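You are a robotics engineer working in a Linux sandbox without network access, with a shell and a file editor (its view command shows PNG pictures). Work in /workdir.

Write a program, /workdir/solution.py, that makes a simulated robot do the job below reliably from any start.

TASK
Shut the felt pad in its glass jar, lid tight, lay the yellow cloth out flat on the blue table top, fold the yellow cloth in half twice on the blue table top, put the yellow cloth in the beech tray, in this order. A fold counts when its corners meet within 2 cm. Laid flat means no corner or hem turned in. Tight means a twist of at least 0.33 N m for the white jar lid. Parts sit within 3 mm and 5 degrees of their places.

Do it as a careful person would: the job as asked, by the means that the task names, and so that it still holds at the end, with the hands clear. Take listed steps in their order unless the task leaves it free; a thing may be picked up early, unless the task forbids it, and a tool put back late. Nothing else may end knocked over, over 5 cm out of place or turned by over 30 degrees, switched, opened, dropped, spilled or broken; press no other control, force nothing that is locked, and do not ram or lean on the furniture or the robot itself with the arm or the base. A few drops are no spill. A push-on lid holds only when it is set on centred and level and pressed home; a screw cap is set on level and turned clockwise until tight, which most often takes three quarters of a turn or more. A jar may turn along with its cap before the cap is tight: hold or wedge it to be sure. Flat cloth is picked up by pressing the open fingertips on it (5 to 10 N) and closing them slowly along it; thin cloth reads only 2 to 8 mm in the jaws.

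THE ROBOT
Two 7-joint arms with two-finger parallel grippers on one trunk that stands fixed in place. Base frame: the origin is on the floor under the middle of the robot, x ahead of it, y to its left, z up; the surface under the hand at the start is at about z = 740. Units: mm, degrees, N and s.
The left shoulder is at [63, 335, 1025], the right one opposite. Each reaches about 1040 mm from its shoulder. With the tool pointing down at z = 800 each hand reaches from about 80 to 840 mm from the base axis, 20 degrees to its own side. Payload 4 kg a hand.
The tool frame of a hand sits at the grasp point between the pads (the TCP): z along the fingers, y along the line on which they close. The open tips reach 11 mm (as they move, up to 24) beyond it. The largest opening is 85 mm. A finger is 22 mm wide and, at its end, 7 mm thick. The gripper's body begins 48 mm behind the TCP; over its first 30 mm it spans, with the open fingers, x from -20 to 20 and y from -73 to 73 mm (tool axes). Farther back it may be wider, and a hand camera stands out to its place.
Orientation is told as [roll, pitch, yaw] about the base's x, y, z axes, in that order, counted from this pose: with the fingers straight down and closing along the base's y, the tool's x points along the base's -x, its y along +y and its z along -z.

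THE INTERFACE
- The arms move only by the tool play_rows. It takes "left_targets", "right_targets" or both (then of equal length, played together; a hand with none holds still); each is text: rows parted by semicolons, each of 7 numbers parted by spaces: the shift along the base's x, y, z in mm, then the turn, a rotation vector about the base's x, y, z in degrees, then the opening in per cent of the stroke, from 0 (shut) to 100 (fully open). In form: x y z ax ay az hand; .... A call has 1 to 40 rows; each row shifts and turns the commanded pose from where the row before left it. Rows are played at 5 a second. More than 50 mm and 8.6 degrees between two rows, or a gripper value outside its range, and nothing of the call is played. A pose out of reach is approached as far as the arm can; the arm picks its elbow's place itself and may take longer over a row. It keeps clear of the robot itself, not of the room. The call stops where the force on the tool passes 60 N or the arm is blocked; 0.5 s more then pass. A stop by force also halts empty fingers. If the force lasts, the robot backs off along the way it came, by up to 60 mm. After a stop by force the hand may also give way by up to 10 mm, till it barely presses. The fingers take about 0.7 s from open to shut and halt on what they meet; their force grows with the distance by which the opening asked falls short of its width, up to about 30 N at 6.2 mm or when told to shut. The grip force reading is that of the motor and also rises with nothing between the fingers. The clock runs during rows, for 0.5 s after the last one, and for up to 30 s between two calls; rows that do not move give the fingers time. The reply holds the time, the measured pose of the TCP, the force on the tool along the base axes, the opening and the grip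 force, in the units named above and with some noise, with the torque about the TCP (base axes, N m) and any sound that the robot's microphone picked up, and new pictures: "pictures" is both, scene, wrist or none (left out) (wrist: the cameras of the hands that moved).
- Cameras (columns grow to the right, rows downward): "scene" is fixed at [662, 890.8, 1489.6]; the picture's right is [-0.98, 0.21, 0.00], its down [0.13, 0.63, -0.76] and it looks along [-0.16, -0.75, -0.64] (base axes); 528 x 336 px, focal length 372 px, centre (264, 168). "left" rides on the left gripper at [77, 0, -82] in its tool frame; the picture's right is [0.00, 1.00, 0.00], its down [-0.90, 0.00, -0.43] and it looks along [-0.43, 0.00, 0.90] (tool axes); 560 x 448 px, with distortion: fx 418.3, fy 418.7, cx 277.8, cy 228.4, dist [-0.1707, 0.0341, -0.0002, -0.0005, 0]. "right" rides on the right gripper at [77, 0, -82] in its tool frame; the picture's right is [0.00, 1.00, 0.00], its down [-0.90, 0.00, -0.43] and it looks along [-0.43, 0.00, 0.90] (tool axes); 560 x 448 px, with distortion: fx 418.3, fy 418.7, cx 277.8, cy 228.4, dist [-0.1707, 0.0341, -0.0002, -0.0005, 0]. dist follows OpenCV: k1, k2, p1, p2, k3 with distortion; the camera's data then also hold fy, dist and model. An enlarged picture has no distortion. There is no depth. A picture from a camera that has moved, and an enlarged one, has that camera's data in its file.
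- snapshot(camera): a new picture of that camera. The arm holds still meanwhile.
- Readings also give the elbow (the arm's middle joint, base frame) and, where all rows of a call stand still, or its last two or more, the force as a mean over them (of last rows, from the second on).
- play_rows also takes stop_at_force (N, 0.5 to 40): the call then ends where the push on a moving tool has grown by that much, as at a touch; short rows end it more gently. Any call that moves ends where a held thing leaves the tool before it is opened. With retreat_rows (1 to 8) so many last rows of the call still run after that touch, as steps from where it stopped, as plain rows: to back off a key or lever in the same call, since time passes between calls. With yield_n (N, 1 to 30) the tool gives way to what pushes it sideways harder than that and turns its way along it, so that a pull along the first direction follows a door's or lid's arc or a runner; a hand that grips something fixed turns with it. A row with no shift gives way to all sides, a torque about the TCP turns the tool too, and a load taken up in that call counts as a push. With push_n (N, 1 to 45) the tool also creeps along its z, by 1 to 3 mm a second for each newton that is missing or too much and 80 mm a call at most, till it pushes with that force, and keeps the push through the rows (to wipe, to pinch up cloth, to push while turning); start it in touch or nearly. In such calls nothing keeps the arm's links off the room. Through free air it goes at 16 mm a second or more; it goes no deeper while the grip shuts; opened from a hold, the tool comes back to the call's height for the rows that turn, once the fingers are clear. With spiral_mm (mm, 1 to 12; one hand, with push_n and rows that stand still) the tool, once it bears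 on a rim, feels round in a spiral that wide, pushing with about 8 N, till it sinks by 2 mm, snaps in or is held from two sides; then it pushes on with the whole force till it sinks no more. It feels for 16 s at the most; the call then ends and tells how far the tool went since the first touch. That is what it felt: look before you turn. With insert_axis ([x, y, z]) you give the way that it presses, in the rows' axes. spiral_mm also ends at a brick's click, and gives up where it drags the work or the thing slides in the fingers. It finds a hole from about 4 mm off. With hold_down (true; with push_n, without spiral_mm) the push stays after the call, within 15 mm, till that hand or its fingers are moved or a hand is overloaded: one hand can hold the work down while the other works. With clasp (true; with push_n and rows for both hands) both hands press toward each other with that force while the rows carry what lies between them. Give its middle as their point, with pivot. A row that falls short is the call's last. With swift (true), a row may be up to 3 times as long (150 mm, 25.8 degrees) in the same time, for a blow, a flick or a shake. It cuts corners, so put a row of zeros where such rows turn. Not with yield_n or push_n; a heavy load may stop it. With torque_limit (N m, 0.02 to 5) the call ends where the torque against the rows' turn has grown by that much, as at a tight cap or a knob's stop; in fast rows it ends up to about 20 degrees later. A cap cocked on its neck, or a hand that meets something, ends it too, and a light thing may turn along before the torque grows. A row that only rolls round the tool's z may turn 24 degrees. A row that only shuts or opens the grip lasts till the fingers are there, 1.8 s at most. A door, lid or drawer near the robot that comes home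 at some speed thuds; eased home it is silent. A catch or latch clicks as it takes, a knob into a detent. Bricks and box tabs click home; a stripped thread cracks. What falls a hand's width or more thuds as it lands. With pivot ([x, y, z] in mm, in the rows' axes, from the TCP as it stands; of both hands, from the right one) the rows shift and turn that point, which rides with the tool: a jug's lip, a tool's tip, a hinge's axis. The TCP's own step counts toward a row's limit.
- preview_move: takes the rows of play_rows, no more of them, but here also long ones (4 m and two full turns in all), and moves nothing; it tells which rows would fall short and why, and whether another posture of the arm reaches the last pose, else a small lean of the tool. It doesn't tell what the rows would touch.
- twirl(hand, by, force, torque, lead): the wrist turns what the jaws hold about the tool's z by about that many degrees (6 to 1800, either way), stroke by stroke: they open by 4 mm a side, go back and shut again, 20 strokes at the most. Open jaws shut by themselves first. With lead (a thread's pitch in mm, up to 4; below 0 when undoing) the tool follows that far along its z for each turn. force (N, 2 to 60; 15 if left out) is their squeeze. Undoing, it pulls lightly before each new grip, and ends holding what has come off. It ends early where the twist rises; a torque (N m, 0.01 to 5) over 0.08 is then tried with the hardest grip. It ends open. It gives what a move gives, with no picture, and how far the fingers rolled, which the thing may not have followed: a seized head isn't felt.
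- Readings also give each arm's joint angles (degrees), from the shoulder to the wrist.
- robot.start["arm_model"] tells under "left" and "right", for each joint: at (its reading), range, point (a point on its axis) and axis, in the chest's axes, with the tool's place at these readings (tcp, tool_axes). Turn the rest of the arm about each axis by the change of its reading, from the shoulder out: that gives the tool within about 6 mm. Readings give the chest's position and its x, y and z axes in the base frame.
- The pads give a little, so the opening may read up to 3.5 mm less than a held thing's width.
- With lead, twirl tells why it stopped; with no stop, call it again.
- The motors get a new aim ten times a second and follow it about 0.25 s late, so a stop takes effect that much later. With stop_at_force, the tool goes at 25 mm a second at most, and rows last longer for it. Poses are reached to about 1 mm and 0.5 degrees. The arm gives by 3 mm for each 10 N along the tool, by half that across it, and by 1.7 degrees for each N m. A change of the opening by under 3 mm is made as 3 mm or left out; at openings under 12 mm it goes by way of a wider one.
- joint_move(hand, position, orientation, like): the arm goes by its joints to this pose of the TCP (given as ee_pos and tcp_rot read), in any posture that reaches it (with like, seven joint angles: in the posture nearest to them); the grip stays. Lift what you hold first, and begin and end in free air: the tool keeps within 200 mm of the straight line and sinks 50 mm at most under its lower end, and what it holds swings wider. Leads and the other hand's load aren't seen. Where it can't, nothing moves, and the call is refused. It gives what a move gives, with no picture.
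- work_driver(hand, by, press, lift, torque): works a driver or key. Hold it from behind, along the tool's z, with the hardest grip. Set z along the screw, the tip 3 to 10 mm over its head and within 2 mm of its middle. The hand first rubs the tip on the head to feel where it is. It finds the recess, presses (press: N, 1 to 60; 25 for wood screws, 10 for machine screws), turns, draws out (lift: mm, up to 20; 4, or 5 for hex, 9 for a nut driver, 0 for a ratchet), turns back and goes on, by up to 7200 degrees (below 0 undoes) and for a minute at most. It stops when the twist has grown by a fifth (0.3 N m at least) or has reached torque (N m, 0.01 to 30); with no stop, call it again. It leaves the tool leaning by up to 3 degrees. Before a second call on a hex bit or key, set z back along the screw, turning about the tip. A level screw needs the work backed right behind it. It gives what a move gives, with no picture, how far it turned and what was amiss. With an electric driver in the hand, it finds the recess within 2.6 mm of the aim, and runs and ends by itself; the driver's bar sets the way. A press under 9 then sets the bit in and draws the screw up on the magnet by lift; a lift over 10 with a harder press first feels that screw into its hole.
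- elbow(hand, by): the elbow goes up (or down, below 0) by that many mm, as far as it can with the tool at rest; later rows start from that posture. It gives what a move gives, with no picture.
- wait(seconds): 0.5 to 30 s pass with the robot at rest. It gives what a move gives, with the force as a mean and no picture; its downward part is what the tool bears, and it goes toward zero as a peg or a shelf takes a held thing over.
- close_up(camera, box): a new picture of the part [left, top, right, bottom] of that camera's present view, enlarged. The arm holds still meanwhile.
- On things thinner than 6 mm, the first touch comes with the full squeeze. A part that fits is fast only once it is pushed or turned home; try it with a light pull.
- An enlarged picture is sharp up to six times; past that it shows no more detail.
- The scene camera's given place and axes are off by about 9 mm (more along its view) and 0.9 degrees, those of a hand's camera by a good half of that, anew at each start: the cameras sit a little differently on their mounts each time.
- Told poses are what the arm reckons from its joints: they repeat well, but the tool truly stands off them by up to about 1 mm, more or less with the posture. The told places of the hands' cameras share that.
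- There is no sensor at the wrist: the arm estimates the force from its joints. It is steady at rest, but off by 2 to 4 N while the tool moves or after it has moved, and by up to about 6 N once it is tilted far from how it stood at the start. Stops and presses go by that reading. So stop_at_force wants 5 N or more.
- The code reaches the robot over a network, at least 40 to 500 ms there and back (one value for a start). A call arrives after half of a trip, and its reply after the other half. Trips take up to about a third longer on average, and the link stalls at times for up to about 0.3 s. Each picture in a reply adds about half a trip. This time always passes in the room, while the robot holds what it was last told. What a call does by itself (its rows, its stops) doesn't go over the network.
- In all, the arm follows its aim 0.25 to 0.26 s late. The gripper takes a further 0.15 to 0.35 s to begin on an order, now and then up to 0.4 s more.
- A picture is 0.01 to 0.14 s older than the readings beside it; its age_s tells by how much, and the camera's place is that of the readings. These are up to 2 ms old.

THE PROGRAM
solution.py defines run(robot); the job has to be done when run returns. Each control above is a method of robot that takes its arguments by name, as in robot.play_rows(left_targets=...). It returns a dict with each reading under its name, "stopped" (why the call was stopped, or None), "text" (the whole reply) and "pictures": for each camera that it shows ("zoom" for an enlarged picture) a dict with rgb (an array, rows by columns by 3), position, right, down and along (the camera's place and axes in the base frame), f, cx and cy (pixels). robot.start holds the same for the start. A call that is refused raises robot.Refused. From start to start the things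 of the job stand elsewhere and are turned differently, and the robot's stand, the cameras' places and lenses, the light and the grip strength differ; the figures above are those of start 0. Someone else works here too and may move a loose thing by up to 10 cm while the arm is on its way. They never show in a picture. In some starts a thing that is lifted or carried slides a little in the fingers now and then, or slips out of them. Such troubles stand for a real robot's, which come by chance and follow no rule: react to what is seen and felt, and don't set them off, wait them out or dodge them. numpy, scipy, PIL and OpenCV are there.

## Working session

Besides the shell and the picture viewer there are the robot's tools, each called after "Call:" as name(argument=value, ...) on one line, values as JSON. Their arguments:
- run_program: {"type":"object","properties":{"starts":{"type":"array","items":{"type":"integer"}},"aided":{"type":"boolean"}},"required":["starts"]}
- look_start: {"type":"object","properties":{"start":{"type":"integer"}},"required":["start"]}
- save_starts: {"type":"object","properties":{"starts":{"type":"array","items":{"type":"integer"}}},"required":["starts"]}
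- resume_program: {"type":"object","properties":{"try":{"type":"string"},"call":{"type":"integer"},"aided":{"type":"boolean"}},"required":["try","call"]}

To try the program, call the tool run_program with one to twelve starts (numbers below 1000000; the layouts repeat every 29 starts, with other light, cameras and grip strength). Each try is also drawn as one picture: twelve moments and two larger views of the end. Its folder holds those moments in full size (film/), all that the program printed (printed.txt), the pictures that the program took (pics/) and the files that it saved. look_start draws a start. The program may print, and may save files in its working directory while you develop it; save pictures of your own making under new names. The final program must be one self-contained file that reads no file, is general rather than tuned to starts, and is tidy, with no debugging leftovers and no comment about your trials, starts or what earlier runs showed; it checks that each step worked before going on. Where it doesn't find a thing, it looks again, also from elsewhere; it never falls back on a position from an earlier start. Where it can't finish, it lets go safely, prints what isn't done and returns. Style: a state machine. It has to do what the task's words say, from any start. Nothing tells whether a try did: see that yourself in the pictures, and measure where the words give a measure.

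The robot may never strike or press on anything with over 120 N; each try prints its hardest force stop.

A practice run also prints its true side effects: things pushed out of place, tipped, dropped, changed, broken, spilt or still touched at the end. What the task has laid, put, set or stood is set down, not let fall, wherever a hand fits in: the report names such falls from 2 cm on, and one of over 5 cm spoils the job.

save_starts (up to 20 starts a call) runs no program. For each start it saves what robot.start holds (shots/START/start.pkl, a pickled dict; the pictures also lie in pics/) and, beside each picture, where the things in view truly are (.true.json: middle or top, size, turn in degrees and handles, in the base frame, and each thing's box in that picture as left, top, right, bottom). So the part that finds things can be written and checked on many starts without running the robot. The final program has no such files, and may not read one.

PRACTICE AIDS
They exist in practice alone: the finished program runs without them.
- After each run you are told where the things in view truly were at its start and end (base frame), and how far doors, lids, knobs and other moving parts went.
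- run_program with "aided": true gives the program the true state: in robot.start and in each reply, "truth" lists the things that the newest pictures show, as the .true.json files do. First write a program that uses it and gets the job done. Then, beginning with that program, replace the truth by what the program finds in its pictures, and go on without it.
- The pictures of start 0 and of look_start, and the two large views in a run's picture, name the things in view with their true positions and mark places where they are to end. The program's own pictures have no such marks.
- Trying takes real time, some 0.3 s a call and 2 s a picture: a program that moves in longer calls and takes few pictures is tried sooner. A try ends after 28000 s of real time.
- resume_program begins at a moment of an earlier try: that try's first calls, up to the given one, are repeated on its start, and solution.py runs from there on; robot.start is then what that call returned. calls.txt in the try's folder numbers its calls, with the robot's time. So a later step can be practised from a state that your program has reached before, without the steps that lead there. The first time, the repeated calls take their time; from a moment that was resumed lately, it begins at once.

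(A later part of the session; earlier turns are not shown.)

```bash
cd /workdir; cat src/c_shape.py src/e_cell.py; cat tools/fake.py; cat tools/pipe.py
```

```text
def find_tray(view, table):
    """The tray by its rim, or None if it does not show whole."""
    xy = table.grid(2.0, 30.0)
    wood = ndimage.binary_fill_holes(view.sample(view.wooden, xy, TRAY_RIM) > 0.5)
    found = blobs(cv2.morphologyEx(wood.astype(np.uint8), cv2.MORPH_OPEN,
                                   cv2.getStructuringElement(cv2.MORPH_ELLIPSE, (31, 31))))
    tray = Patch.around(xy[found[0][:, 1], found[0][:, 0]]) if found else None
    return replace(tray, half=TRAY_HALF) if tray and np.abs(tray.half - TRAY_HALF).max() < 15.0 else None


@dataclass
class Corner:
    """A place on the cloth's outline to take it by: the way along the line to be held, the way into the cloth,
    and the best angle between the latter and the line on which the fingers close. The fingers stand `inset` along
    that line, the outer one `outer` into the cloth. An `exact` pinch can't be turned or shifted to fit.
    Folded cloth is `layered` there, and `loose` where no crease joins the layers. The hand may `roll` as it closes."""
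    point: np.ndarray
    along: np.ndarray
    inward: np.ndarray
    angle: float = 0.0
    inset: float = 9.0
    outer: float = 7.0
    exact: bool = False
    opening: float = PINCH
    layered: bool = False
    loose: bool = False
    roll: float = 0.0


@dataclass
class Outline:
    """The cloth's outline, anticlockwise at steps of 2 mm, and whether all of it showed."""
    points: np.ndarray
    whole: bool = True

    @staticmethod
    def through(points, whole=True):
        points = np.vstack([points, points[:1]])
        lengths = np.concatenate([[0.0], np.cumsum(np.linalg.norm(np.diff(points, axis=0), axis=1))])
        marks = np.arange(0.0, lengths[-1], 2.0)
        return Outline(np.column_stack([np.interp(marks, lengths, points[:, k]) for k in (0, 1)]), whole)

    @staticmethod
    def find(view, table, level=TOP + 2.0):
        xy = table.grid(1.0, 60.0)
        yellow = ndimage.binary_closing(view.yellow, iterations=2)
        yellow &= ndimage.binary_dilation(ndimage.binary_erosion(yellow, iterations=2), iterations=5)
        found = blobs(view.sample(yellow, xy, level) > 0.5, least=2500)
        if not found:
            return None
        rows, columns = found[0][::-1, 1], found[0][::-1, 0]
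        hidden = view.sample(ndimage.binary_dilation(view.hidden, iterations=3), xy[rows, columns][None], level)[0] > 0
        on_top = (np.abs(table.local(xy[rows, columns])) < table.half - 8.0).all(1)
        points = ndimage.gaussian_filter1d(xy[rows, columns], 1.2, axis=0, mode="wrap")
        return Outline.through(points, not (hidden & on_top).any())

    @property
    def share(self):
        """The part of the cloth's full area that the outline encloses."""
        return cv2.contourArea(self.points.astype(np.float32)) / CLOTH.prod()

    @property
    def middle(self):
        moments = cv2.moments(self.points.astype(np.float32))
        return np.array([moments["m10"], moments["m01"]]) / moments["m00"]

    def depth(self, xy):
        """How far inside of the outline a place lies."""
        return cv2.pointPolygonTest(self.points.astype(np.float32), (float(xy[0]), float(xy[1])), True)

    def stretch(self, index, sense, start, end):
        """The points from start to end mm on from the index, forward (sense 1) or back (sense -1)."""
        return self.points[(index + sense * np.arange(int(start / 2), int(end / 2) + 1)) % len(self.points)]

    def way(self, index, sense, start=6.0, end=36.0):
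        """The way that the outline takes from the index."""
        run = self.stretch(index, sense, start, end)
        return unit(run[len(run) // 2:].mean(0) - run[:len(run) // 2].mean(0))

    def angle(self, index):
        """The inner angle of the outline at the index."""
        return (bearing(self.way(index, -1)) - bearing(self.way(index, 1))) % 360.0

    def tips(self, reach=7, apart=17):
        """The indices of the outline's outer corners, judged over `reach` steps to each side and so many steps apart."""
        before, after = self.points - np.roll(self.points, reach, 0), np.roll(self.points, -reach, 0) - self.points
        turns = wrap(np.degrees(np.arctan2(after[:, 1], after[:, 0]) - np.arctan2(before[:, 1], before[:, 0])))
        return np.flatnonzero((turns > 25.0) & (turns == ndimage.maximum_filter1d(turns, apart, mode="wrap")))

    def stagger(self, corner):
        """How far apart the tips of the layers show round this corner of a folded cloth."""
        tips = self.points[self.tips(3, 7)]
        tips = tips[np.linalg.norm(tips - corner, axis=1) < 70.0]
        return cdist(tips, tips).max() if len(tips) else np.inf

    def straight(self, index, sense):
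        """For how many mm the outline runs on from the index without a bend."""
        run = self.stretch(index, sense, 0.0, 410.0) - self.points[index]
        bows = np.abs(run @ left_of(units(run).T)) * (np.arange(len(run))[:, None] <= np.arange(len(run)))
        bent = bows.max(0) > 4.0 + 0.035 * np.linalg.norm(run, axis=1)
        return 2.0 * (np.argmax(bent) - 1 if bent.any() else len(run) - 1)

    def corner(self, first, second):
        """The corner that points out between two ways at right angles, by the stretches of outline next to it."""
        index = int((self.points @ (first + second)).argmax())
        near = self.stretch(index, 1, -40.0, 40.0)
        return first * np.percentile(near @ first, 88) + second * np.percentile(near @ second, 88)

    def corners(self):
        """The four corners of a roughly square-cornered outline, anticlockwise, starting with a long side."""
        box = Patch.around(self.points)
        return np.array([self.corner(box.u * i, box.v * j) for i, j in ((-1, -1), (1, -1), (1, 1), (-1, 1))])


def sides_of(corners):
    return np.linalg.norm(np.roll(corners, -1, 0) - corners, axis=1)


def side_corners(corners, k):
    """The two corners of the side from the k-th corner of a rectangle to the next."""
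    along = unit(corners[(k + 1) % 4] - corners[k])
    return [Corner(corners[k], along, left_of(along)), Corner(corners[(k + 1) % 4], -along, left_of(along))]


# ---------------------------------------------------------------- looking about

def view_offers(side, target, distance, spin_by=0.0, aim=(17.0, 0.0), slant=0.0):
    """Poses from which the hand's camera sees the target, as nearly `slant` from straight above as may be."""
    way = azimuth(side, target)
    for angle in np.arange(-16.0, 57.0, 8.0):
        down, out = ray(angle)
        lean = ray(way) * angle + turned(np.array(aim), way + spin_by)
        if norm(lean) < 66.0:
            yield Pose(target - distance * at(ray(way) * out, -down), way + spin_by, lean, abs(angle - slant)).carrying(CAMERA)


class Cell:
    """The arms and cameras, and what is known of the top and the things on it."""

    def __init__(self, robot):
        self.arms = Arms(robot)
        self.mounts = {camera: np.zeros(6) for camera in SIDES + ("scene",)}
        self.casts = {camera: np.zeros(2) for camera in self.mounts}
        self.top = self.tray = self.outline = None
        self.blue, self.places = [], {}

    def table(self, without=(), cloth=False):
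        """The top with the things that the hands have to keep off."""
        things = [[*xy, TOP + disc.height, disc.radius] for disc, xy in self.places.items() if disc not in without]
        if self.tray:
            rim = Outline.through(replace(self.tray, half=self.tray.half - 4.0).corners).points[::8]
            things += [[*xy, TRAY_RIM, 7.0] for xy in rim]
        if cloth and self.outline:
            spots = np.vstack([self.outline.points[::7], Patch.around(self.outline.points).grid(25.0).reshape(-1, 2)])
            depths = [self.outline.depth(xy) for xy in spots]
            things += [[*xy, TOP + min(25.0 + 1.2 * depth, 85.0), min(depth, 17.0) + 1.0]
                       for xy, depth in zip(spots, depths) if depth > -1.0]
        return replace(self.top, things=np.reshape(things, (-1, 4)))

    def nearer(self, xy):
        return min(SIDES, key=lambda side: norm(xy - SHOULDER[side][:2]))

    def view(self, camera):
        """The camera's picture from the newest reply, or else a new one."""
        picture = (self.arms.reply.get("pictures") or {}).get(camera)
        if picture is None:
            picture = self.arms.call("snapshot", camera=camera)["pictures"][camera]
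        cast = View(picture, cast=self.casts[camera]).colour_cast()
        if cast is not None:
            self.casts[camera] = cast
        return View(picture, self.mounts[camera], self.casts[camera])

    def enlarged(self, camera, view, outline):
        """The part of the camera's view that holds this outline."""
        pixels = view.pixels([at(xy, TOP) for xy in outline.points[::4]])
        box = np.clip([*pixels.min(0) - 25.0, *pixels.max(0) + 25.0], 0.0, np.tile(view.light.shape[::-1], 2))
        picture = self.arms.call("close_up", camera=camera, box=box.astype(int).tolist())["pictures"]["zoom"]
        return View(picture, self.mounts[camera], self.casts[camera])

    def away(self, side):
        return norm(self.arms.pose(side).p - self.top.rest(side).p) > 20.0

    def retire(self, sides=SIDES):
        """Takes these hands to rest: together, or else one by one, if need be by the joints, which also untwists an arm."""
        arms = self.arms
        ways = {side: self.top.way(side, arms.pose(side), self.top.rest(side)) for side in sides if self.away(side)}
        if ways and arms.can_play(ways):
            arms.go(ways, tolerance=15.0)
        else:
            for side in sorted(ways, key=lambda side: not arms.can_play({side: ways[side]})):
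                if arms.can_play({side: ways[side]}):
                    arms.go({side: ways[side]}, tolerance=15.0)
                else:
                    arms.swing(side, self.top.rest(side))
        for side in filter(arms.twisted, ways):
            with contextlib.suppress(Trouble):
                arms.swing(side, self.top.rest(side))

    def travel(self, goals, gap=STROKE, pictures="none"):
        """Takes empty hands to their goals, and any other to rest. Tells whether there was a way."""
        for _ in range(2):
            ways = {side: self.top.way(side, self.arms.pose(side), goals.get(side) or self.top.rest(side), gap) + [Step(rows=2)]
                    for side in SIDES if side in goals or self.away(side)}
            if self.arms.can_play(ways):
                self.arms.go(ways, pictures=pictures)
                return True
            self.retire()
        return False

    def look(self, side, target, distance, **how):
        """The view of a hand's camera on the target from this far or a little more; None if the hand can't get there."""
        for further in (0.0, 70.0, 140.0, 210.0):
            pose = self.table().first(side, view_offers(side, target, distance + further, **how))
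            if pose and pose.p[2] > TOP + 120.0 and self.travel({side: pose}, pictures="wrist"):
                return self.view(side)
        return None

    def find_top(self):
        """A first idea of the blue top, from the fixed camera; the arms may hide parts of it, each time others."""
        view = self.view("scene")
        self.blue += [view.ground(blob, TOP) for blob in blobs(ndimage.binary_opening(view.blue), least=600)[:2]]
        if not self.blue:
            raise Trouble("the blue top does not show")
        fits = (Table.around(np.vstack(parts)) for count in (1, 2, 3) for parts in itertools.combinations(self.blue, count))
        self.top = min(fits, key=lambda top: norm(top.half - TOP_HALF))

    def survey(self, shift=0.0):
        """Looks over the whole top, and measures it and the tray. Returns the views."""
        views = []
        for part in (0.5, 0.0, -0.55):
            xy = self.top.point(part * self.top.half[0] + shift, 0.0)
            views.append(self.look(self.nearer(xy), at(xy, TOP), 620.0, slant=8.0 + abs(shift) / 8.0))
        views = list(filter(None, views))
        if len(views) < 2:
            raise Trouble("the top can't be looked over")
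        edges = [view.ground(blob, TOP) for view in views for blob in blobs(ndimage.binary_opening(view.blue, iterations=2), 1500)]
        self.top = Table.around(np.vstack([edge for edge in edges if self.top.margin(edge.mean(0)) > 0.0]))
        self.tray = next(filter(None, (find_tray(view, self.top) for view in views)), self.tray)
        outlines = list(filter(None, (Outline.find(view, self.top) for view in views)))
        self.outline = max(outlines, key=lambda outline: (outline.whole, outline.share), default=None)
        return views

    def search(self, discs):
        """Looks for these things all over the top, from other places each time, till all have shown."""
        for shift in (0.0, -110.0, 110.0):
            views = self.survey(shift)
            found = {disc: max((find_disc(view, disc, self.top, tray=self.tray) for view in views), key=lambda hit: hit[1])
                     for disc in discs}
            self.places = {disc: xy for disc, (xy, score) in found.items() if score > SHOWN[disc]}
            if len(self.places) == len(discs) and self.tray:
                return True
        return False

    def spot(self, disc, view):
        """Looks for the thing near its last place; notes and returns how far it has gone, or raises Trouble."""
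        xy, score = find_disc(view, disc, self.top, self.places[disc]) if view else (None, 0.0)
        if score < SHOWN[disc]:
            raise Trouble(f"the {disc.name} does not show where it was")
        gone, self.places[disc] = norm(xy - self.places[disc]), xy
        return gone

    def calibrate(self, side, known):
        """Finds how the hand's camera truly sits, from views of the jar's rim; `known`: the jar's place is known well."""
        sights = []
        for distance, spin_by, aim in ((520.0, 0.0, (12.0, 20.0)), (520.0, 0.0, (12.0, -20.0)), (230.0, -60.0, (8.0, -12.0)),
                                       (230.0, 0.0, (34.0, 0.0)), (230.0, 60.0, (8.0, 12.0))):
            view = self.look(side, at(self.places[JAR], JAR.level), distance, spin_by=spin_by, aim=aim)
            if view is None:
                continue
            guesses = [View(view.picture, np.array([0.0, 0.0, forward, 0.0, 0.0, 0.0]), view.cast) for forward in range(-24, 25, 8)]
            (xy, score), view = max(((find_disc(guess, JAR, self.top, self.places[JAR], 40.0), guess) for guess in guesses),
                                    key=lambda hit: hit[0][1])
            if score > SHOWN[JAR]:
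                rim = at(xy, JAR.level)
                sights.append((view.picture, view.pixels(rim), 0.5 + norm(rim - view.position) / 700.0))

        def misfit(x):
            misses = [(View(picture, x[:6]).ground(pixel, JAR.level)[0] - self.places[JAR] - x[6:]) / spread
                      for picture, pixel, spread in sights]
            return np.concatenate(misses + [x[:3] / [3.5, 3.5, 7.0], x[3:6] / 0.4, x[6:] / (1.0 if known else 30.0)])

        fit = least_squares(misfit, np.zeros(8))
        if len(sights) >= (2 if known else 3) and np.abs(fit.fun[:-8]).max() < 3.5:
            self.mounts[side], self.places[JAR] = fit.x[:6], self.places[JAR] + fit.x[6:]
        elif not known:
            raise Trouble(f"the views of the jar from the {side} hand do not agree")

    def look_at_cloth(self, near, level, closely):
        """The cloth's whole outline, seen from above, and if wished enlarged; it is looked for round `near` first."""
        side, best = self.nearer(near), None
        for hand, distance, spin_by in ((side, 620.0, 0.0), (side, 680.0, 0.0), (side, 680.0, 40.0), (OTHER[side], 680.0, 0.0)):
            view = self.look(hand, at(near, TOP), distance, spin_by=spin_by, aim=(20.0, 0.0), slant=8.0)
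            outline = view and Outline.find(view, self.top, level)
            if outline:
                best, near = outline, Patch.around(outline.points).centre
                if outline.whole:
                    best = closely and Outline.find(self.enlarged(hand, view, outline), self.top, level) or outline
                    break
        if best is None:
            self.survey()
            best = self.outline
        if best is None:
            raise Trouble("the cloth does not show")
        self.outline = best
        return best

    def look_at_tray(self):
        view = self.look(self.nearer(self.tray.centre), at(self.tray.centre, TOP), 560.0, slant=8.0)
        tray = view and find_tray(view, self.top)
        if tray:
            self.tray = tray
        else:
            self.survey()

    def let_go(self):
        """Sets down whatever the hands may hold, opens them and takes them up."""
        arms = self.arms
        shut = [side for side in SIDES if arms.asked[side] < arms.gap(side) - 1.0]
        if shut and self.top:
            inward = max(60.0 - self.top.half[1] - self.top.local(arms.pose(side).p)[1] for side in shut)
            if inward > 45.0:
                arms.play({side: [Step(arms.pose(side).shifted(at(self.top.v * (inward + 60.0), 0.0)), speed=100.0)] for side in shut})
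            for side in shut:
                pose = arms.pose(side)
                arms.play({side: [Step(pose.raised(min(0.0, TOP + 27.0 - pose.p[2])), speed=100.0)]}, stop_at_force=7.0)
        arms.play({side: [Step(gap=min(STROKE, max(arms.gap(side) + 22.0, PINCH)), rows=5, ramp=True)] for side in SIDES})
        low = [side for side in SIDES if arms.pose(side).p[2] < TRAVEL]
        if low:
            arms.play({side: [Step(arms.pose(side).shifted(-45.0 * arms.pose(side).axes[:, 2] + 10.0 * UP), speed=100.0),
                              Step(arms.pose(side).shifted(-45.0 * arms.pose(side).axes[:, 2] + 110.0 * UP))] for side in low})
# a purely kinematic stand-in for the robot, for smoke tests of the planner on recorded outlines
import os,sys,pickle,time,glob,re
os.chdir('/tmp'); src=open('/workdir/solution.py').read(); exec(src.split('# ================================================================ dev only')[0])
MODE=dict(pics=())
exec(src[src.index('def plain(x)'):src.index('STATES = {}')])
np.set_printoptions(precision=1,suppress=True,linewidth=200)
class Fake:
    Refused=KeyError
    def __init__(s): s.P={}; s.g={h:85. for h in SIDES}; s.n=0; s.pv=0; s.start={}
    def reply(s):
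        r=dict(stopped=None,text='',pictures={})
        for h in SIDES:
            p,A=s.P[h]; r[h+'_ee_pos']=p; r[h+'_tcp_rot']=Rotation.from_matrix(A@np.diag([-1.,1,-1])).as_euler('xyz',degrees=True)
            r[h+'_finger_gap']=max(s.g[h],2.5); r[h+'_grasp_force']=30.; r[h+'_contact_force']=[0,0,8.]; r[h+'_joint angles']=postures(h,[Pose.of(p,A)])[1][0]
        return r
    def play_rows(s,**k):
        s.n+=1
        for h in SIDES:
            for row in k.get(h+'_targets','').split(';'):
                if row.strip():
                    x=np.array(row.split(),float); assert norm(x[:3])<50.01 and norm(x[3:6])<8.6,x
                    s.P[h]=(s.P[h][0]+x[:3],Rotation.from_rotvec(x[3:6],degrees=True).as_matrix()@s.P[h][1]); s.g[h]=x[6]*.85
        return s.reply()
    def preview_move(s,**k):
        s.pv+=1
        for t in k.values():
            x=np.array([r.split() for r in t.split(';')],float); s.most=np.maximum(getattr(s,'most',0),[len(x),np.linalg.norm(x[:,:3],axis=1).sum(),np.linalg.norm(x[:,3:6],axis=1).sum()])
        return dict(text='every row is in reach',stopped=None)
    def joint_move(s,hand,position,orientation,like):
        s.P[hand]=(np.array(position),Rotation.from_euler('xyz',orientation,degrees=True).as_matrix()@np.diag([-1.,1,-1])); print('   JM',hand); return s.reply()
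    def wait(s,**k): return s.reply()
def cases(runs):
    for d in sorted(sum([glob.glob(f'/workdir/runs/{a}*' if 'start' not in a else f'/workdir/runs/{a}') for a in runs],[])):
        if not os.path.exists(d+'/rec.pkl'): continue
        S=pickle.load(open(d+'/states.pkl','rb'))
        for r in pickle.load(open(d+'/rec.pkl','rb')):
            if r['kind']!='look': continue
            st=fancy(S[max(n for n in S if n<=r['n'])]); R=Fake(); job=Job(R)
            vars(job.cell).update(st['cell']); vars(job.cloth).update(st['cloth']); vars(job).update(st['job'])
            R.P={h:(job.cell.top.rest(h).p,job.cell.top.rest(h).axes) for h in SIDES}; job.cell.arms.reply=R.reply()
            O=Outline(r['points']); job.cell.outline=O
            yield d.split('/')[-1],r,st['state'],job,O,R
if __name__=='__main__':
    for name,r,state,job,O,R in cases(sys.argv[1:]):
        t=time.time(); P=[]; f=job.cloth.lay_down; job.cloth.lay_down=lambda p:(P.append(p),f(p)); job.cloth.look=lambda *a:O; job.cell.look_at_tray=lambda:0
        try: nxt=getattr(job,state)()
        except Trouble as e: nxt='TROUBLE '+str(e)
        print(name,r['n'],state,f'{O.share:.2f}','->',nxt,[f'{p.carry.span:.0f}/{p.lay.span:.0f} {[(h[0],*job.cell.top.local(x.point).astype(int).tolist()) for h,x in p.carry.holds.items()]} c{p.cost:.0f} t{p.carry.turn:.0f}{"f"*p.flipped} w{wrap(bearing(p.lane.way)-bearing(job.cell.top.u)):.0f}' for p in P],f'{time.time()-t:.1f}s')
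# ideal kinematic run-through per layout
import sys,glob,pickle,os
A=sys.argv[1:]
sys.argv=['x']; exec(open('/workdir/tools/fake.py').read().split("if __name__")[0])
class Fake2(Fake):
    def reply(s):
        r=Fake.reply(s)
        for h in SIDES: r[h+'_grasp_force']=30.
        return r
def rect(c,u,a,b): return Outline.through(Patch(np.array(c),np.array(u),np.array([a,b])/2).corners)
def layouts():
    have={}
    for d in sorted(glob.glob('/workdir/runs/0[2-9]*')):
        if not os.path.exists(d+'/states.pkl'): continue
        S=pickle.load(open(d+'/states.pkl','rb')); s=int(d.split('start')[1])
        v=[v for v in S.values() if v['state']=='flatten']
        if v: have[s%29]=v[0]
    return have
def make(st):
    st=fancy(st); R=Fake2(); job=Job(R)
    vars(job.cell).update(st['cell']); vars(job).update(st['job'])
    R.P={h:(job.cell.top.rest(h).p,job.cell.top.rest(h).axes) for h in SIDES}; job.cell.arms.reply=R.reply()
    return job
def one(k,st,flip):
    job=make(st); c=job.cloth; T=job.cell.top; Z=c.zone(); P=[]; f=c.lay_down; c.lay_down=lambda p:(P.append(p),f(p)); out=[f'{k:2d} z{2*Z.half[0]:.0f}']
    dims=CLOTH[::-1] if flip else CLOTH
    O=rect(Z.point(0,-15),T.u,*dims); c.trail=T.v; t=time.time()

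    I=[]; g=Carry.iron
    def spy(*a): r=g(*a); I.append(len(r)); return r
    Carry.iron=spy
    def tell(): p=P[-1]; out.append(f"[{'I%d '%I.pop() if I else ''}{p.carry.span:.0f} t{p.carry.turn:.0f}{'f'*p.flipped} w{wrap(bearing(p.lane.way)-bearing(T.u)):.0f} c{p.cost:.0f} @{T.local(p.lane.edge).astype(int)}]"); return p
    try:
        # far hem tucked: needs two lays
        O=rect(Z.point(0,-15),T.u,*dims)
        for i in range(0):
            job.cell.outline=O; c.spread_out(O); p=tell()
            w=CLOTH.sum()-p.lay.length
            if not p.flipped and (p.lane.over_edge or i and abs(p.carry.turn)<10): O=rect(p.lane.edge+p.lane.way*p.lay.length/2,left_of(p.lane.way),w,p.lay.length); break
            O=rect(p.lane.edge+p.lane.way*(p.lay.length/2+13),left_of(p.lane.way),w,p.lay.length-26)
        out.append('F1')
        if not c.fold(O): return out+['NOFOLD1']
        p=tell(); O=rect(p.lane.edge+p.lane.way*p.lay.length/2,left_of(p.lane.way),p.lay.width,p.lay.length)
        if not c.fold(O): return out+['NOFOLD2']
        p=tell(); out.append('tilt '+str([int(norm(h.lean)) for h in p.carry.holds.values()])); O=rect(p.lane.edge+p.lane.way*p.lay.length/2,left_of(p.lane.way),p.lay.width,p.lay.length)
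        direct=len(routes_to_tow(job.cell.table(),O,c.folded.crease,partial(tows,T,job.cell.tray)))
        out.append(f'direct {direct}')
        if c.tow(O,tugs): O=Outline(O.points+p.lane.way*TUG)
        else: out.append('notug')
        out.append('stow' if c.tow(O,partial(tows,T,job.cell.tray)) else 'NOSTOW')
    except Trouble as e: out.append('TROUBLE '+str(e))
    Carry.iron=g
    return out+[f'{time.time()-t:.0f}s']
if __name__=='__main__':
    L=layouts()
    from multiprocessing import Pool
    with Pool(2) as pool:
        for o in pool.starmap(one,[(k,L[k],k%2) for k in sorted(L) if not A or str(k) in A]): print(' '.join(o))
```

```bash
cd /workdir; cat tools/f5.py; python tools/f5.py 2>&1 | tail -60; cat tools/f4.py | head -50
```

```text
import re,sys,glob,numpy as np
rows=[]
for d in sorted(glob.glob('/workdir/runs/0*')):
    try: L=open(d+'/log.txt').read().split('\n')
    except: continue
    st=''; pre=None; plan=None; gaps=''
    for l in L:
        if l.startswith('STATE'): st=l.split()[1]
        if 'PLAN' in l and st=='second_fold': plan=l
        if st=='second_fold' and 'follow<' in l and 'lay_down' in l: gaps=' '.join(re.findall(r'gap ([\d.]+)',l))
        if 'LOOK' in l and ' q [' in l:
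            q=np.array(eval(re.search(r'q (\[\[.*\]\])',l)[1]),float); D=np.linalg.norm(q[:,None]-q,axis=2)
            if st=='second_fold':
                a=0; b=int(np.argsort(D[0])[1]); c,e=[i for i in range(4) if i not in(a,b)]
                if abs(c-a)%2==0: c,e=e,c
                idx=[a,b,c,e] if q[a,2]+q[c,2]>=q[b,2]+q[e,2] else [b,a,e,c]
                pre=(q,D,idx); plan=None
            elif st=='stow' and pre and plan:
                q0,D0,i=pre; ln=max(D0[i[0],i[2]],D0[i[1],i[3]])
                m=re.search(r'turn (-?\d+).*way (-?\d+)',plan)
                rows.append((b if False else ('01' if {i[0],i[1]} in({0,1},{2,3}) else '03'),d.split('/')[-1],ln,max(D0[i[0],i[1]],D0[i[2],i[3]]),D[i[0],i[1]],D[i[2],i[3]],D[i[0],i[2]],D[i[1],i[3]],D.max(),m[1],m[2],gaps,re.findall(r'tilt(\d+)',plan))); pre=None
for r in sorted(rows): print(r[0],r[1],'len %.0f pre %.0f | WU %.0f %.0f UU %.0f WW %.0f max %.0f'%r[2:9],'turn',r[9],'way',r[10],'gaps',r[11],*r[12])
01 021_start12 len 374 pre 51 | WU 43 51 UU 28 WW 5 max 51 turn 87 way 90 gaps  0 24
01 021_start25 len 375 pre 68 | WU 80 61 UU 97 WW 46 max 104 turn -89 way 90 gaps  24 0
01 025_start18 len 376 pre 4 | WU 2 5 UU 12 WW 9 max 13 turn 91 way 90 gaps  0 24
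01 028_start11 len 378 pre 14 | WU 7 12 UU 15 WW 4 max 15 turn -87 way 90 gaps 4.8 4.4 24 0
01 028_start14 len 376 pre 6 | WU 55 11 UU 53 WW 4 max 58 turn 90 way 90 gaps 5.3 7.1 0 24
01 028_start17 len 375 pre 8 | WU 120 81 UU 14 WW 30 max 120 turn 90 way 90 gaps 4.1 2.4 0 24
01 028_start3 len 375 pre 8 | WU 123 168 UU 48 WW 15 max 168 turn -90 way 90 gaps 2.3 5.2 32 0
01 028_start6 len 373 pre 14 | WU 125 196 UU 80 WW 25 max 196 turn -90 way 90 gaps 2.4 4.0 24 0
01 028_start9 len 378 pre 10 | WU 3 15 UU 16 WW 4 max 16 turn 90 way 90 gaps 4.2 5.3 0 24
01 043_start61 len 376 pre 12 | WU 91 3 UU 93 WW 6 max 93 turn -91 way 90 gaps 4.8 3.1 24 0
01 043_start64 len 377 pre 14 | WU 14 30 UU 22 WW 7 max 31 turn 0 way 0 gaps 2.2 4.1 0 24
01 043_start70 len 371 pre 12 | WU 11 16 UU 10 WW 6 max 17 turn 0 way 0 gaps 4.3 4.3 0 16
01 045_start78 len 378 pre 6 | WU 57 11 UU 43 WW 48 max 57 turn 22 way 22 gaps 1.7 4.1 0 8
01 045_start82 len 377 pre 23 | WU 78 7 UU 55 WW 39 max 78 turn 16 way 22 gaps 3.1 3.7 0 32
01 062_start101 len 375 pre 9 | WU 28 6 UU 29 WW 50 max 56 turn -0 way 0 gaps 4.4 4.8 0 40
01 062_start87 len 375 pre 3 | WU 24 13 UU 10 WW 6 max 24 turn -0 way 0 gaps 3.5 4.8 0 40
01 062_start92 len 373 pre 5 | WU 20 62 UU 39 WW 5 max 62 turn 22 way 22 gaps 4.0 5.2 0 40
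01 062_start98 len 374 pre 17 | WU 4 11 UU 26 WW 35 max 35 turn 4 way 0 gaps 5.1 2.4 40 0
01 066_start92 len 373 pre 5 | WU 140 121 UU 31 WW 13 max 151 turn 22 way 22 gaps 4.4 2.8 0 40
01 067_start92 len 373 pre 5 | WU 11 12 UU 9 WW 4 max 15 turn 22 way 22 gaps 4.8 5.2 0 40
01 068_start127 len 378 pre 20 | WU 119 92 UU 76 WW 11 max 131 turn 5 way 0 gaps 3.3 2.4 40 0
01 074_start147 len 375 pre 19 | WU 24 60 UU 50 WW 5 max 60 turn 1 way 0 gaps 3.7 4.1 40 16
01 076_start193 len 375 pre 5 | WU 25 56 UU 27 WW 58 max 82 turn -45 way -45 gaps 3.7 3.7 24 0
01 076_start195 len 378 pre 7 | WU 112 131 UU 23 WW 78 max 152 turn 0 way 0 gaps 2.9 12.7 0 24
03 021_start2 len 351 pre 62 | WU 216 64 UU 37 WW 234 max 241 turn 86 way 90 gaps  0 24
03 021_start5 len 355 pre 36 | WU 30 41 UU 33 WW 35 max 58 turn -89 way 90 gaps  24 0
03 021_start6 len 352 pre 41 | WU 14 26 UU 8 WW 23 max 34 turn -89 way 90 gaps  16 0
03 024_start6 len 356 pre 6 | WU 3 11 UU 17 WW 5 max 17 turn 90 way 90 gaps  0 16
03 025_start24 len 358 pre 11 | WU 9 10 UU 15 WW 7 max 16 turn -2 way -180 gaps  0 24
03 028_start1 len 357 pre 10 | WU 174 171 UU 19 WW 15 max 189 turn 90 way 90 gaps 4.6 2.7 0 24
03 028_start12 len 355 pre 6 | WU 6 14 UU 15 WW 5 max 15 turn 91 way 90 gaps 5.6 3.9 0 24
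03 028_start2 len 356 pre 7 | WU 21 62 UU 61 WW 7 max 69 turn 90 way 90 gaps 5.2 4.5 0 24
03 028_start22 len 359 pre 39 | WU 170 155 UU 35 WW 15 max 177 turn 3 way 0 gaps 2.3 4.3 24 0
03 028_start3 len 358 pre 5 | WU 106 194 UU 100 WW 60 max 194 turn 90 way 90 gaps 2.9 2.3 8 24
03 028_start6 len 356 pre 10 | WU 122 100 UU 62 WW 147 max 150 turn -90 way 90 gaps 2.4 4.0 24 0
03 029_start3 len 358 pre 5 | WU 115 184 UU 56 WW 72 max 184 turn 90 way 90 gaps 2.3 2.3 8 24
03 030_start3 len 358 pre 5 | WU 172 152 UU 48 WW 35 max 200 turn 90 way 90 gaps 2.3 2.3 8 32
03 040_start3 len 358 pre 5 | WU 9 14 UU 16 WW 10 max 20 turn 90 way 90 gaps 2.3 4.0 8 24
03 043_start59 len 351 pre 9 | WU 2 11 UU 12 WW 4 max 14 turn -1 way 0 gaps 4.0 5.9 0 24
03 043_start59 len 357 pre 6 | WU 5 17 UU 14 WW 1 max 17 turn -1 way 0 gaps 4.3 5.2 0 24
03 043_start61 len 356 pre 6 | WU 87 4 UU 85 WW 6 max 87 turn -90 way 90 gaps 4.1 3.6 24 0
03 043_start66 len 351 pre 19 | WU 23 80 UU 67 WW 7 max 83 turn 90 way 90 gaps 4.5 3.8 0 24
03 062_start102 len 352 pre 35 | WU 10 37 UU 25 WW 28 max 37 turn 21 way 22 gaps 2.9 4.3 0 40
03 062_start105 len 358 pre 16 | WU 9 8 UU 12 WW 11 max 18 turn -0 way 0 gaps 3.6 4.3 0 40
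03 062_start112 len 356 pre 7 | WU 24 5 UU 7 WW 20 max 24 turn 22 way 22 gaps 2.7 4.6 0 40
03 062_start88 len 355 pre 6 | WU 19 5 UU 6 WW 17 max 21 turn -0 way 0 gaps 4.9 3.0 40 0
03 062_start95 len 354 pre 5 | WU 10 4 UU 11 WW 5 max 13 turn 44 way 45 gaps 2.1 4.8 0 40
03 068_start119 len 349 pre 126 | WU 7 9 UU 12 WW 6 max 15 turn 22 way 22 gaps 3.3 5.2 0 40
03 068_start122 len 358 pre 11 | WU 15 8 UU 14 WW 8 max 21 turn -0 way 0 gaps 5.2 3.2 40 0
03 068_start135 len 356 pre 3 | WU 9 5 UU 34 WW 29 max 38 turn -0 way -180 gaps 2.9 4.0 0 40
03 071_start122 len 358 pre 11 | WU 20 7 UU 26 WW 11 max 30 turn -0 way 0 gaps 4.3 3.2 40 0
03 072_start122 len 358 pre 11 | WU 15 5 UU 30 WW 16 max 30 turn -0 way 0 gaps 4.1 3.2 24 0
03 074_start150 len 356 pre 7 | WU 8 16 UU 17 WW 6 max 18 turn 0 way 0 gaps 6.5 5.1 0 8
03 076_start200 len 356 pre 7 | WU 55 13 UU 90 WW 57 max 98 turn 0 way 0 gaps 0.0 1.6 16 0
import re,sys,glob,numpy as np
# fold-2 and tow story: offsets of the corners
for d in sorted(sum([glob.glob(f'/workdir/runs/{a}*') for a in sys.argv[1:]],[])):
    st=''; out=[]; idx=None
    for l in open(d+'/log.txt'):
        if l.startswith('STATE'): st=l.split()[1]
        if l.startswith('PRINT') or 'Traceback' in l or 'Error' in l or l.startswith('END'): out.append('  '+l[:190].strip())
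        if st not in('second_fold','stow','check'): continue
        if 'PLAN' in l or 'STOW' in l: out.append('  '+l[:150].strip())
        elif (' now ' in l or 'LOOK' in l) and ' q [' in l:
            q=np.array(eval(re.search(r'q (\[\[.*\]\])',l)[1]),float); D=np.linalg.norm(q[:,None]-q,axis=2)
            if st=='second_fold' and 'LOOK' in l:
                a=0; b=int(np.argsort(D[0])[1]); c,e=[i for i in range(4) if i not in(a,b)]
                if abs(c-a)%2==0: c,e=e,c
                idx=[a,b,c,e] if q[a,2]+q[c,2]>=q[b,2]+q[e,2] else [b,a,e,c]
            head=l.split(' open ')[0].strip(); head=re.sub(r'whole \w+ flat \w+ ','',head).replace('TRUE','')
            Q=q[idx or [0,1,2,3]]
            out.append(f"    {head[:52]:52s} W-U1 {(Q[1]-Q[0]).astype(int)} W-U2 {(Q[3]-Q[2]).astype(int)}"+(f" U2-U1 {(Q[2]-Q[0]).astype(int)} z {int(Q[0,2])} max {D.max():.0f}" if D.max()<150 else f" lenU {D[idx[0],idx[2]]:.0f} W+{D[idx[1],idx[3]]-D[idx[0],idx[2]]:.0f}"))
    if out: print(d.split('/')[-1]); print('\n'.join(out))
```

```bash
cd /workdir; cat src/dev.py; cat src/exp20.py; ls runs | tail -60 | tr '\n' ' '
```

```text
# ================================================================ dev only
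import os, time, json, pickle, sys, traceback
LOG = open('log.txt', 'w')
START = int(os.path.basename(os.getcwd()).split('start')[-1]) if 'start' in os.path.basename(os.getcwd()) else -1
np.set_printoptions(precision=1, suppress=True, linewidth=200)
def log(*a): print(*a, file=LOG, flush=True)
class Enough(BaseException): pass
class Spy:
    def __init__(s, robot):
        s._r = robot; s.start = robot.start; s.Refused = robot.Refused; s.n = 0; s.truth = {}; s.t0 = time.time(); s.clock = 0
        s._see(robot.start)
    def _see(s, r):
        for x in r.get('truth') or []: s.truth[x['name']] = x
    def __getattr__(s, name):
        def f(**k):
            s.n += 1
            who = '<'.join([fr.name for fr in traceback.extract_stack()[::-1] if fr.name not in ('f', 'w', 'call', 'play', 'go', 'can_play', '<genexpr>', '<listcomp>', '<dictcomp>')][:2])
            opt = {a: b for a, b in k.items() if not a.endswith('_targets') and (a, b) != ('pictures', 'none') and a != 'insert_axis'}
            try: r = getattr(s._r, name)(**k)
            except s.Refused as e:
                log(f'[{s.n}] {name} {who} {opt} REFUSED {e}'); s.n -= 1; raise
            if name == 'preview_move':
                if 'fall short' in r['text']: log(f'[{s.n}] PREVIEW {who}', r['text'].replace('\n', ' | ').replace('hand would fall short', '').replace('; another posture of the arm reaches the last pose', '')[:230])
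                return r
            s._see(r); s.clock = r.get('clock') or s.clock
            hands = [h for h in SIDES if h + '_targets' in k or k.get('hand') == h]
            n = max([k[h + '_targets'].count(';') + 1 for h in SIDES if h + '_targets' in k], default=0)
            o = f"[{s.n}] {r.get('clock')}s {name if name != 'play_rows' else str(n) + 'r'} {who} {opt if opt and name != 'joint_move' else ''}"
            if 'left_ee_pos' in r:
                for h in hands:
                    P = read_pose(r, h)
                    o += f" |{h[0]} {P.p} h{P.heading:.0f} l{P.lean.round().astype(int)} F{np.array(r[h+'_contact_force'])} Mz{r[h+'_moment'][2]} gap {r[h+'_finger_gap']}/{r[h+'_grasp_force']:.0f}"
            extra = [l for l in r['text'].split('\n') if l.strip() and not l.startswith(('left_', 'right_', 'clock', 'chest', 'taken')) and 'joints allow' not in l]
            if extra and name not in ('snapshot', 'close_up'): o += '\n      ! ' + ' | '.join(extra)[:260]
            log(o)
            return r
        return f
SPY = None; REC = []; JOB = None
LIMIT = float(os.environ.get('LIMIT', 0)) or None
def tcloth():
    c = SPY.truth.get('yellow cloth')
    if not c: return None
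    q = np.array(c['own_corners']); d = cdist(q, q)
    return f"open {c['lies_open']} top {c['top_z']} q {q.astype(int).tolist()} sides {[int(d[i, (i + 1) % 4]) for i in range(4)]} diag {int(d[0, 2])},{int(d[1, 3])}"
def tthing(n):
    t = SPY.truth.get(n)
    return t and f"{n[-3:]} {t['centre']} yaw {t['yaw']} tilt {t['tilt']}"
NAMES = {'jar': 'glass jar', 'pad': 'felt pad', 'lid': 'white jar lid', 'shut jar': 'white jar lid'}
def hook(owner, name, after=None, before=None):
    f = owner[name] if isinstance(owner, dict) else getattr(owner, name)
    def w(*a, **k):
        if before: before(*a, **k)
        r = f(*a, **k)
        if after: after(r, *a, **k)
        return r
    if isinstance(owner, dict): owner[name] = w
    else: setattr(owner, name, w)
def rec(kind, **k):
    REC.append(dict(kind=kind, n=SPY.n, clock=SPY.clock, truth=dict(SPY.truth), **k)); pickle.dump(REC, open('rec.pkl', 'wb'))
def err(disc, xy):
    t = SPY.truth.get(NAMES[disc.name]); return t and (xy - np.array(t['centre'][:2]))
LAST = {}
def _view(r, cell, cam): LAST['view'] = dict(picture=r.picture, mount=cell.mounts[cam].copy(), cast=np.array(cell.casts[cam]), cam=cam)
def _look(o, cloth, *a):
    c = o.corners(); T = cloth.cell.top
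    log(f'  LOOK share {o.share:.3f} whole {o.whole} flat {is_flat(o)} sides {sides_of(c).round()} miss {cloth.folded and round(min(999, cloth.folded.miss(o)))} TRUE', tcloth())
    px = View(LAST['view']['picture'], LAST['view']['mount']).pixels(np.column_stack([o.points, np.full(len(o.points), TOP)]))
    box = np.clip([*px.min(0) - 25, *px.max(0) + 25], 0, [560, 448, 560, 448]).astype(int).tolist()
    zoom = SPY.close_up(camera=LAST['view']['cam'], box=box)['pictures']['zoom']
    rec('look', zoom=zoom, points=o.points, view=LAST['view'], top=(T.centre, T.u, T.half), trail=cloth.trail, size=cloth.folded and ((360, 180) if len(cloth.folded.sides) == 2 else (187, 177)), crease=cloth.folded and cloth.folded.crease, sides=cloth.folded and cloth.folded.sides, tray=(cloth.cell.tray.centre, cloth.cell.tray.u))
def _pinch(cloth, p):
    T = cloth.cell.top; fold = not next(iter(p.carry.holds.values())).gather
    log('  PLAN', f"fold {fold} span {p.carry.span:.0f}->{p.lay.span} cost {p.cost:.0f} turn {p.carry.turn:.0f}{' flip' * (p.flipped and not fold)}{' whole' * p.lay.whole} way {wrap(bearing(p.lane.way)-bearing(T.u)):.0f} edge {T.local(p.lane.edge).astype(int)}",
        ' '.join(f"{s[0]}{T.local(h.point).astype(int)} cl{wrap(bearing(h.closing)-bearing(T.u)):.0f} tilt{norm(h.lean):.0f}" for s, h in p.carry.holds.items()))
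    rec('plan', holds={s: (h.point, h.closing) for s, h in p.carry.holds.items()}, edge=p.lane.edge, way=p.lane.way, fold=fold, span=p.lay.span, cost=p.cost, turn=p.carry.turn)
BASE = 0
def plain(x):
    import dataclasses
    if isinstance(x, Disc): return ('Disc', x.name)
    if dataclasses.is_dataclass(x): return ('DC', type(x).__name__, {f.name: plain(getattr(x, f.name)) for f in dataclasses.fields(x)})
    if isinstance(x, dict): return {plain(k): plain(v) for k, v in x.items()}
    return x
def fancy(x):
    if isinstance(x, tuple) and len(x) and isinstance(x[0], str) and x[0] == 'Disc': return {d.name: d for d in SHOWN}[x[1]]
    if isinstance(x, tuple) and len(x) and isinstance(x[0], str) and x[0] == 'DC': return globals()[x[1]](**fancy(x[2]))
    if isinstance(x, dict): return {fancy(k): fancy(v) for k, v in x.items()}
    return x
STATES = {}
def save_state(job, name):
    import copy
    own = lambda o, skip: {k: v for k, v in vars(o).items() if k not in skip}
    STATES[SPY.n + BASE] = copy.deepcopy(plain(dict(state=name, cell=own(job.cell, ('arms',)), asked=job.cell.arms.asked, hand=job.jar and job.jar.hand,
                         cloth=own(job.cloth, ('cell', 'arms')), job=own(job, ('cell', 'cloth', 'jar')))))
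    pickle.dump(STATES, open('states.pkl', 'wb'))
def load_state(robot, run, n):
    global BASE
    BASE = n; S = fancy(pickle.load(open(f'/workdir/runs/{run}/states.pkl', 'rb'))[n]); job = Job(robot)
    vars(job.cell).update(S['cell']); vars(job.cloth).update(S['cloth']); vars(job).update(S['job']); job.cell.arms.asked = S['asked']
    job.tries = dict.fromkeys(Job.TRIES, 0)
    if S['hand']: job.jar = JarWork(job.cell); job.jar.hand = S['hand']
    return job, S['state']
def _state(name):
    def before(job):
        log(f'STATE {name} n={SPY.n + BASE} t={SPY.clock} real={time.time() - SPY.t0:.0f}')
        save_state(job, name)
        if STOP(name, SPY.clock): raise Enough()
    return before
STOP = lambda name, clock: clock > 660
for _n in Job.TRIES:
    if hasattr(Job, _n): hook(Job, _n, before=_state(_n))
hook(Cell, 'view', _view)
hook(globals(), 'edge_costs', lambda r, T, z: log('  EDGES', dict(zip(wrap(r[0] - bearing(T.u)).round().tolist(), r[1].round().tolist()))))
hook(Cell, 'search', lambda r, c, discs: log('  SEARCH', r, 'top', c.top.centre, f'{bearing(c.top.u):.1f}', c.top.half, 'tray', c.tray and (c.tray.centre, round(bearing(c.tray.u))), (SPY.truth.get('beech tray') or {}).get('centre'), (SPY.truth.get('beech tray') or {}).get('yaw'), {d.name: err(d, xy) for d, xy in c.places.items()}))
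hook(globals(), 'find_disc', lambda r, v, d, t, near=None, within=130., least=1., tray=None: within < 30 and log(f'  DISC {d.name} within {within} score {r[1]:.2f} err', err(d, r[0])))
hook(Cell, 'spot', lambda r, c, d, *a: log(f'  SPOT {d.name} gone {r:.1f} err', err(d, c.places[d]), *[tthing(n) for n in ('glass jar', 'white jar lid') if d is SHUT_JAR]))
hook(Cell, 'calibrate', lambda r, c, side, known: log('  CAL', side, c.mounts[side][:3], np.array2string(c.mounts[side][3:], precision=2), 'err', err(JAR, c.places[JAR])))
hook(ClothWork, 'look', _look)
hook(ClothWork, 'lay_down', before=_pinch)
hook(globals(), 'routes_to_tow', lambda r, T, o, cr, f: log('  STOW', len(r), r and (list(r[0][0]), len(r[0][1]), 'turn', round(wrap(bearing(r[0][2]) - bearing(cr))))))
hook(ClothWork, 'sweep', before=lambda c, cs, o: (log('  SWEEP', len(cs), [round(o.depth(x.point)) for x in cs]), rec('sweep', at=[x.point for x in cs])))
hook(ClothWork, 'pull', lambda r, c, o: (log('  PULL', r), r and rec('sweep', at=[])))
hook(Arms, 'twisted', lambda r, a, s: log('  JOINTS', s, r, a.reply[s + '_joint angles']))
hook(ClothWork, 'slide', lambda r, c, o: log('  SLIDE', r))
hook(ClothWork, 'stretch', lambda r, c, p: log(f'  STRETCH {p.carry.span:.0f} -> {p.carry.span * p.carry.spread:.0f}'))
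_print = print
def print(*a, **k):
    _print(*a, **k)
    if 'file' not in k: _print('PRINT', *a, file=LOG, flush=True)
_run = run
def main(robot): _run(robot)
def run(robot):
    global SPY
    SPY = Spy(robot)
    try: main(SPY)
    except Enough: log('ENOUGH')
    except Exception: log(traceback.format_exc()); print('EXC')
    log('END', SPY.clock, f'real {time.time() - SPY.t0:.0f}')

STOP = lambda name, clock: name in ('flatten', 'unfold') and clock > 1120
MODE = dict(tags=(), pics=(), name='')
LEAN = 20.0 if START % 2 else -99.0
def PEEKAT(c, tag):
    A = c.arms
    if tag not in MODE['tags'] + MODE['pics']: return
    if tag in MODE['pics']:
        ims = [SPY.snapshot(camera=s)['pictures'][s]['rgb'][:, :, ::-1] for s in SIDES]
        cv2.imwrite(f'my_{SPY.n:03d}_{tag}_{MODE["name"]}.png', np.vstack(ims))
    else: SPY.snapshot(camera='scene')
    log('   now', tag, *[f"{s[0]} {A.gap(s)}/{A.grip(s):.0f}" for s in SIDES], tcloth())
VARIANTS = dict(A=((33., 60., 0., 36.), (41., 30., 0., 36.), (68., 6., 1., 36.), (13., 5., PINCH, 0.)),
                B=((33., 60., 0., 0.), (41., 30., 0., 0.), (68., 6., 1., 0.), (13., 5., PINCH, 0.)))
COUNT = [START // 2]
def _variant(job):
    global HEM_OUT
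    MODE['v'] = 'AB'[COUNT[0] % 2]; HEM_OUT = VARIANTS[MODE['v']]
hook(Job, 'flatten', before=_variant); hook(Job, 'unfold', before=_variant)
def _lay(c, p):
    if p.lay.whole:
        COUNT[0] += 1; log('  VARIANT', MODE['v'])
        MODE.update(tags=(), pics=('back',) if c.cell.outline.share > 0.6 else (), name=MODE['v'])
    elif p.lay.folding: MODE.update(tags=('shut', 'hung', 'landed') if c.folded else ('hung', 'landed'), pics=(), name='f')
    else: MODE.update(tags=(), pics=())
hook(ClothWork, 'lay_down', before=_lay)
hook(ClothWork, 'tow', before=lambda *a: MODE.update(tags=('half', 'shut', 'opened'), pics=(), name='st'))
hook(ClothWork, 'sweep', before=lambda *a: MODE.update(tags=(), pics=()))
_miss = Fold.miss
def _true_miss(self, o):
    who = sys._getframe(1).f_code.co_name
    if who not in ('second_fold', 'stow', 'check'): return _miss(self, o)
    q = np.array(SPY.truth['yellow cloth']['own_corners'], float); D = np.sort(cdist(q, q)[np.triu_indices(4, 1)])
    return 99. if who == 'check' or (D[1] > 22 if who == 'second_fold' else D[-1] > 45) else 0.
Fold.miss = _true_miss
061_start3 062_start101 062_start102 062_start105 062_start109 062_start112 062_start355 062_start87 062_start88 062_start92 062_start95 062_start97 062_start98 063_start92 064_start92 065_start92 066_start92 067_start92 068_start118 068_start119 068_start120 068_start122 068_start126 068_start127 068_start131 068_start132 068_start135 068_start136 068_start138 068_start140 069_start122 070_start122 071_start122 072_start122 073_start122 074_start145 074_start146 074_start147 074_start148 074_start150 074_start151 074_start153 074_start154 074_start155 074_start156 074_start161 074_start165 075_start145 076_start176 076_start178 076_start179 076_start184 076_start185 076_start186 076_start189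 076_start191 076_start193 076_start195 076_start198 076_start200 
```

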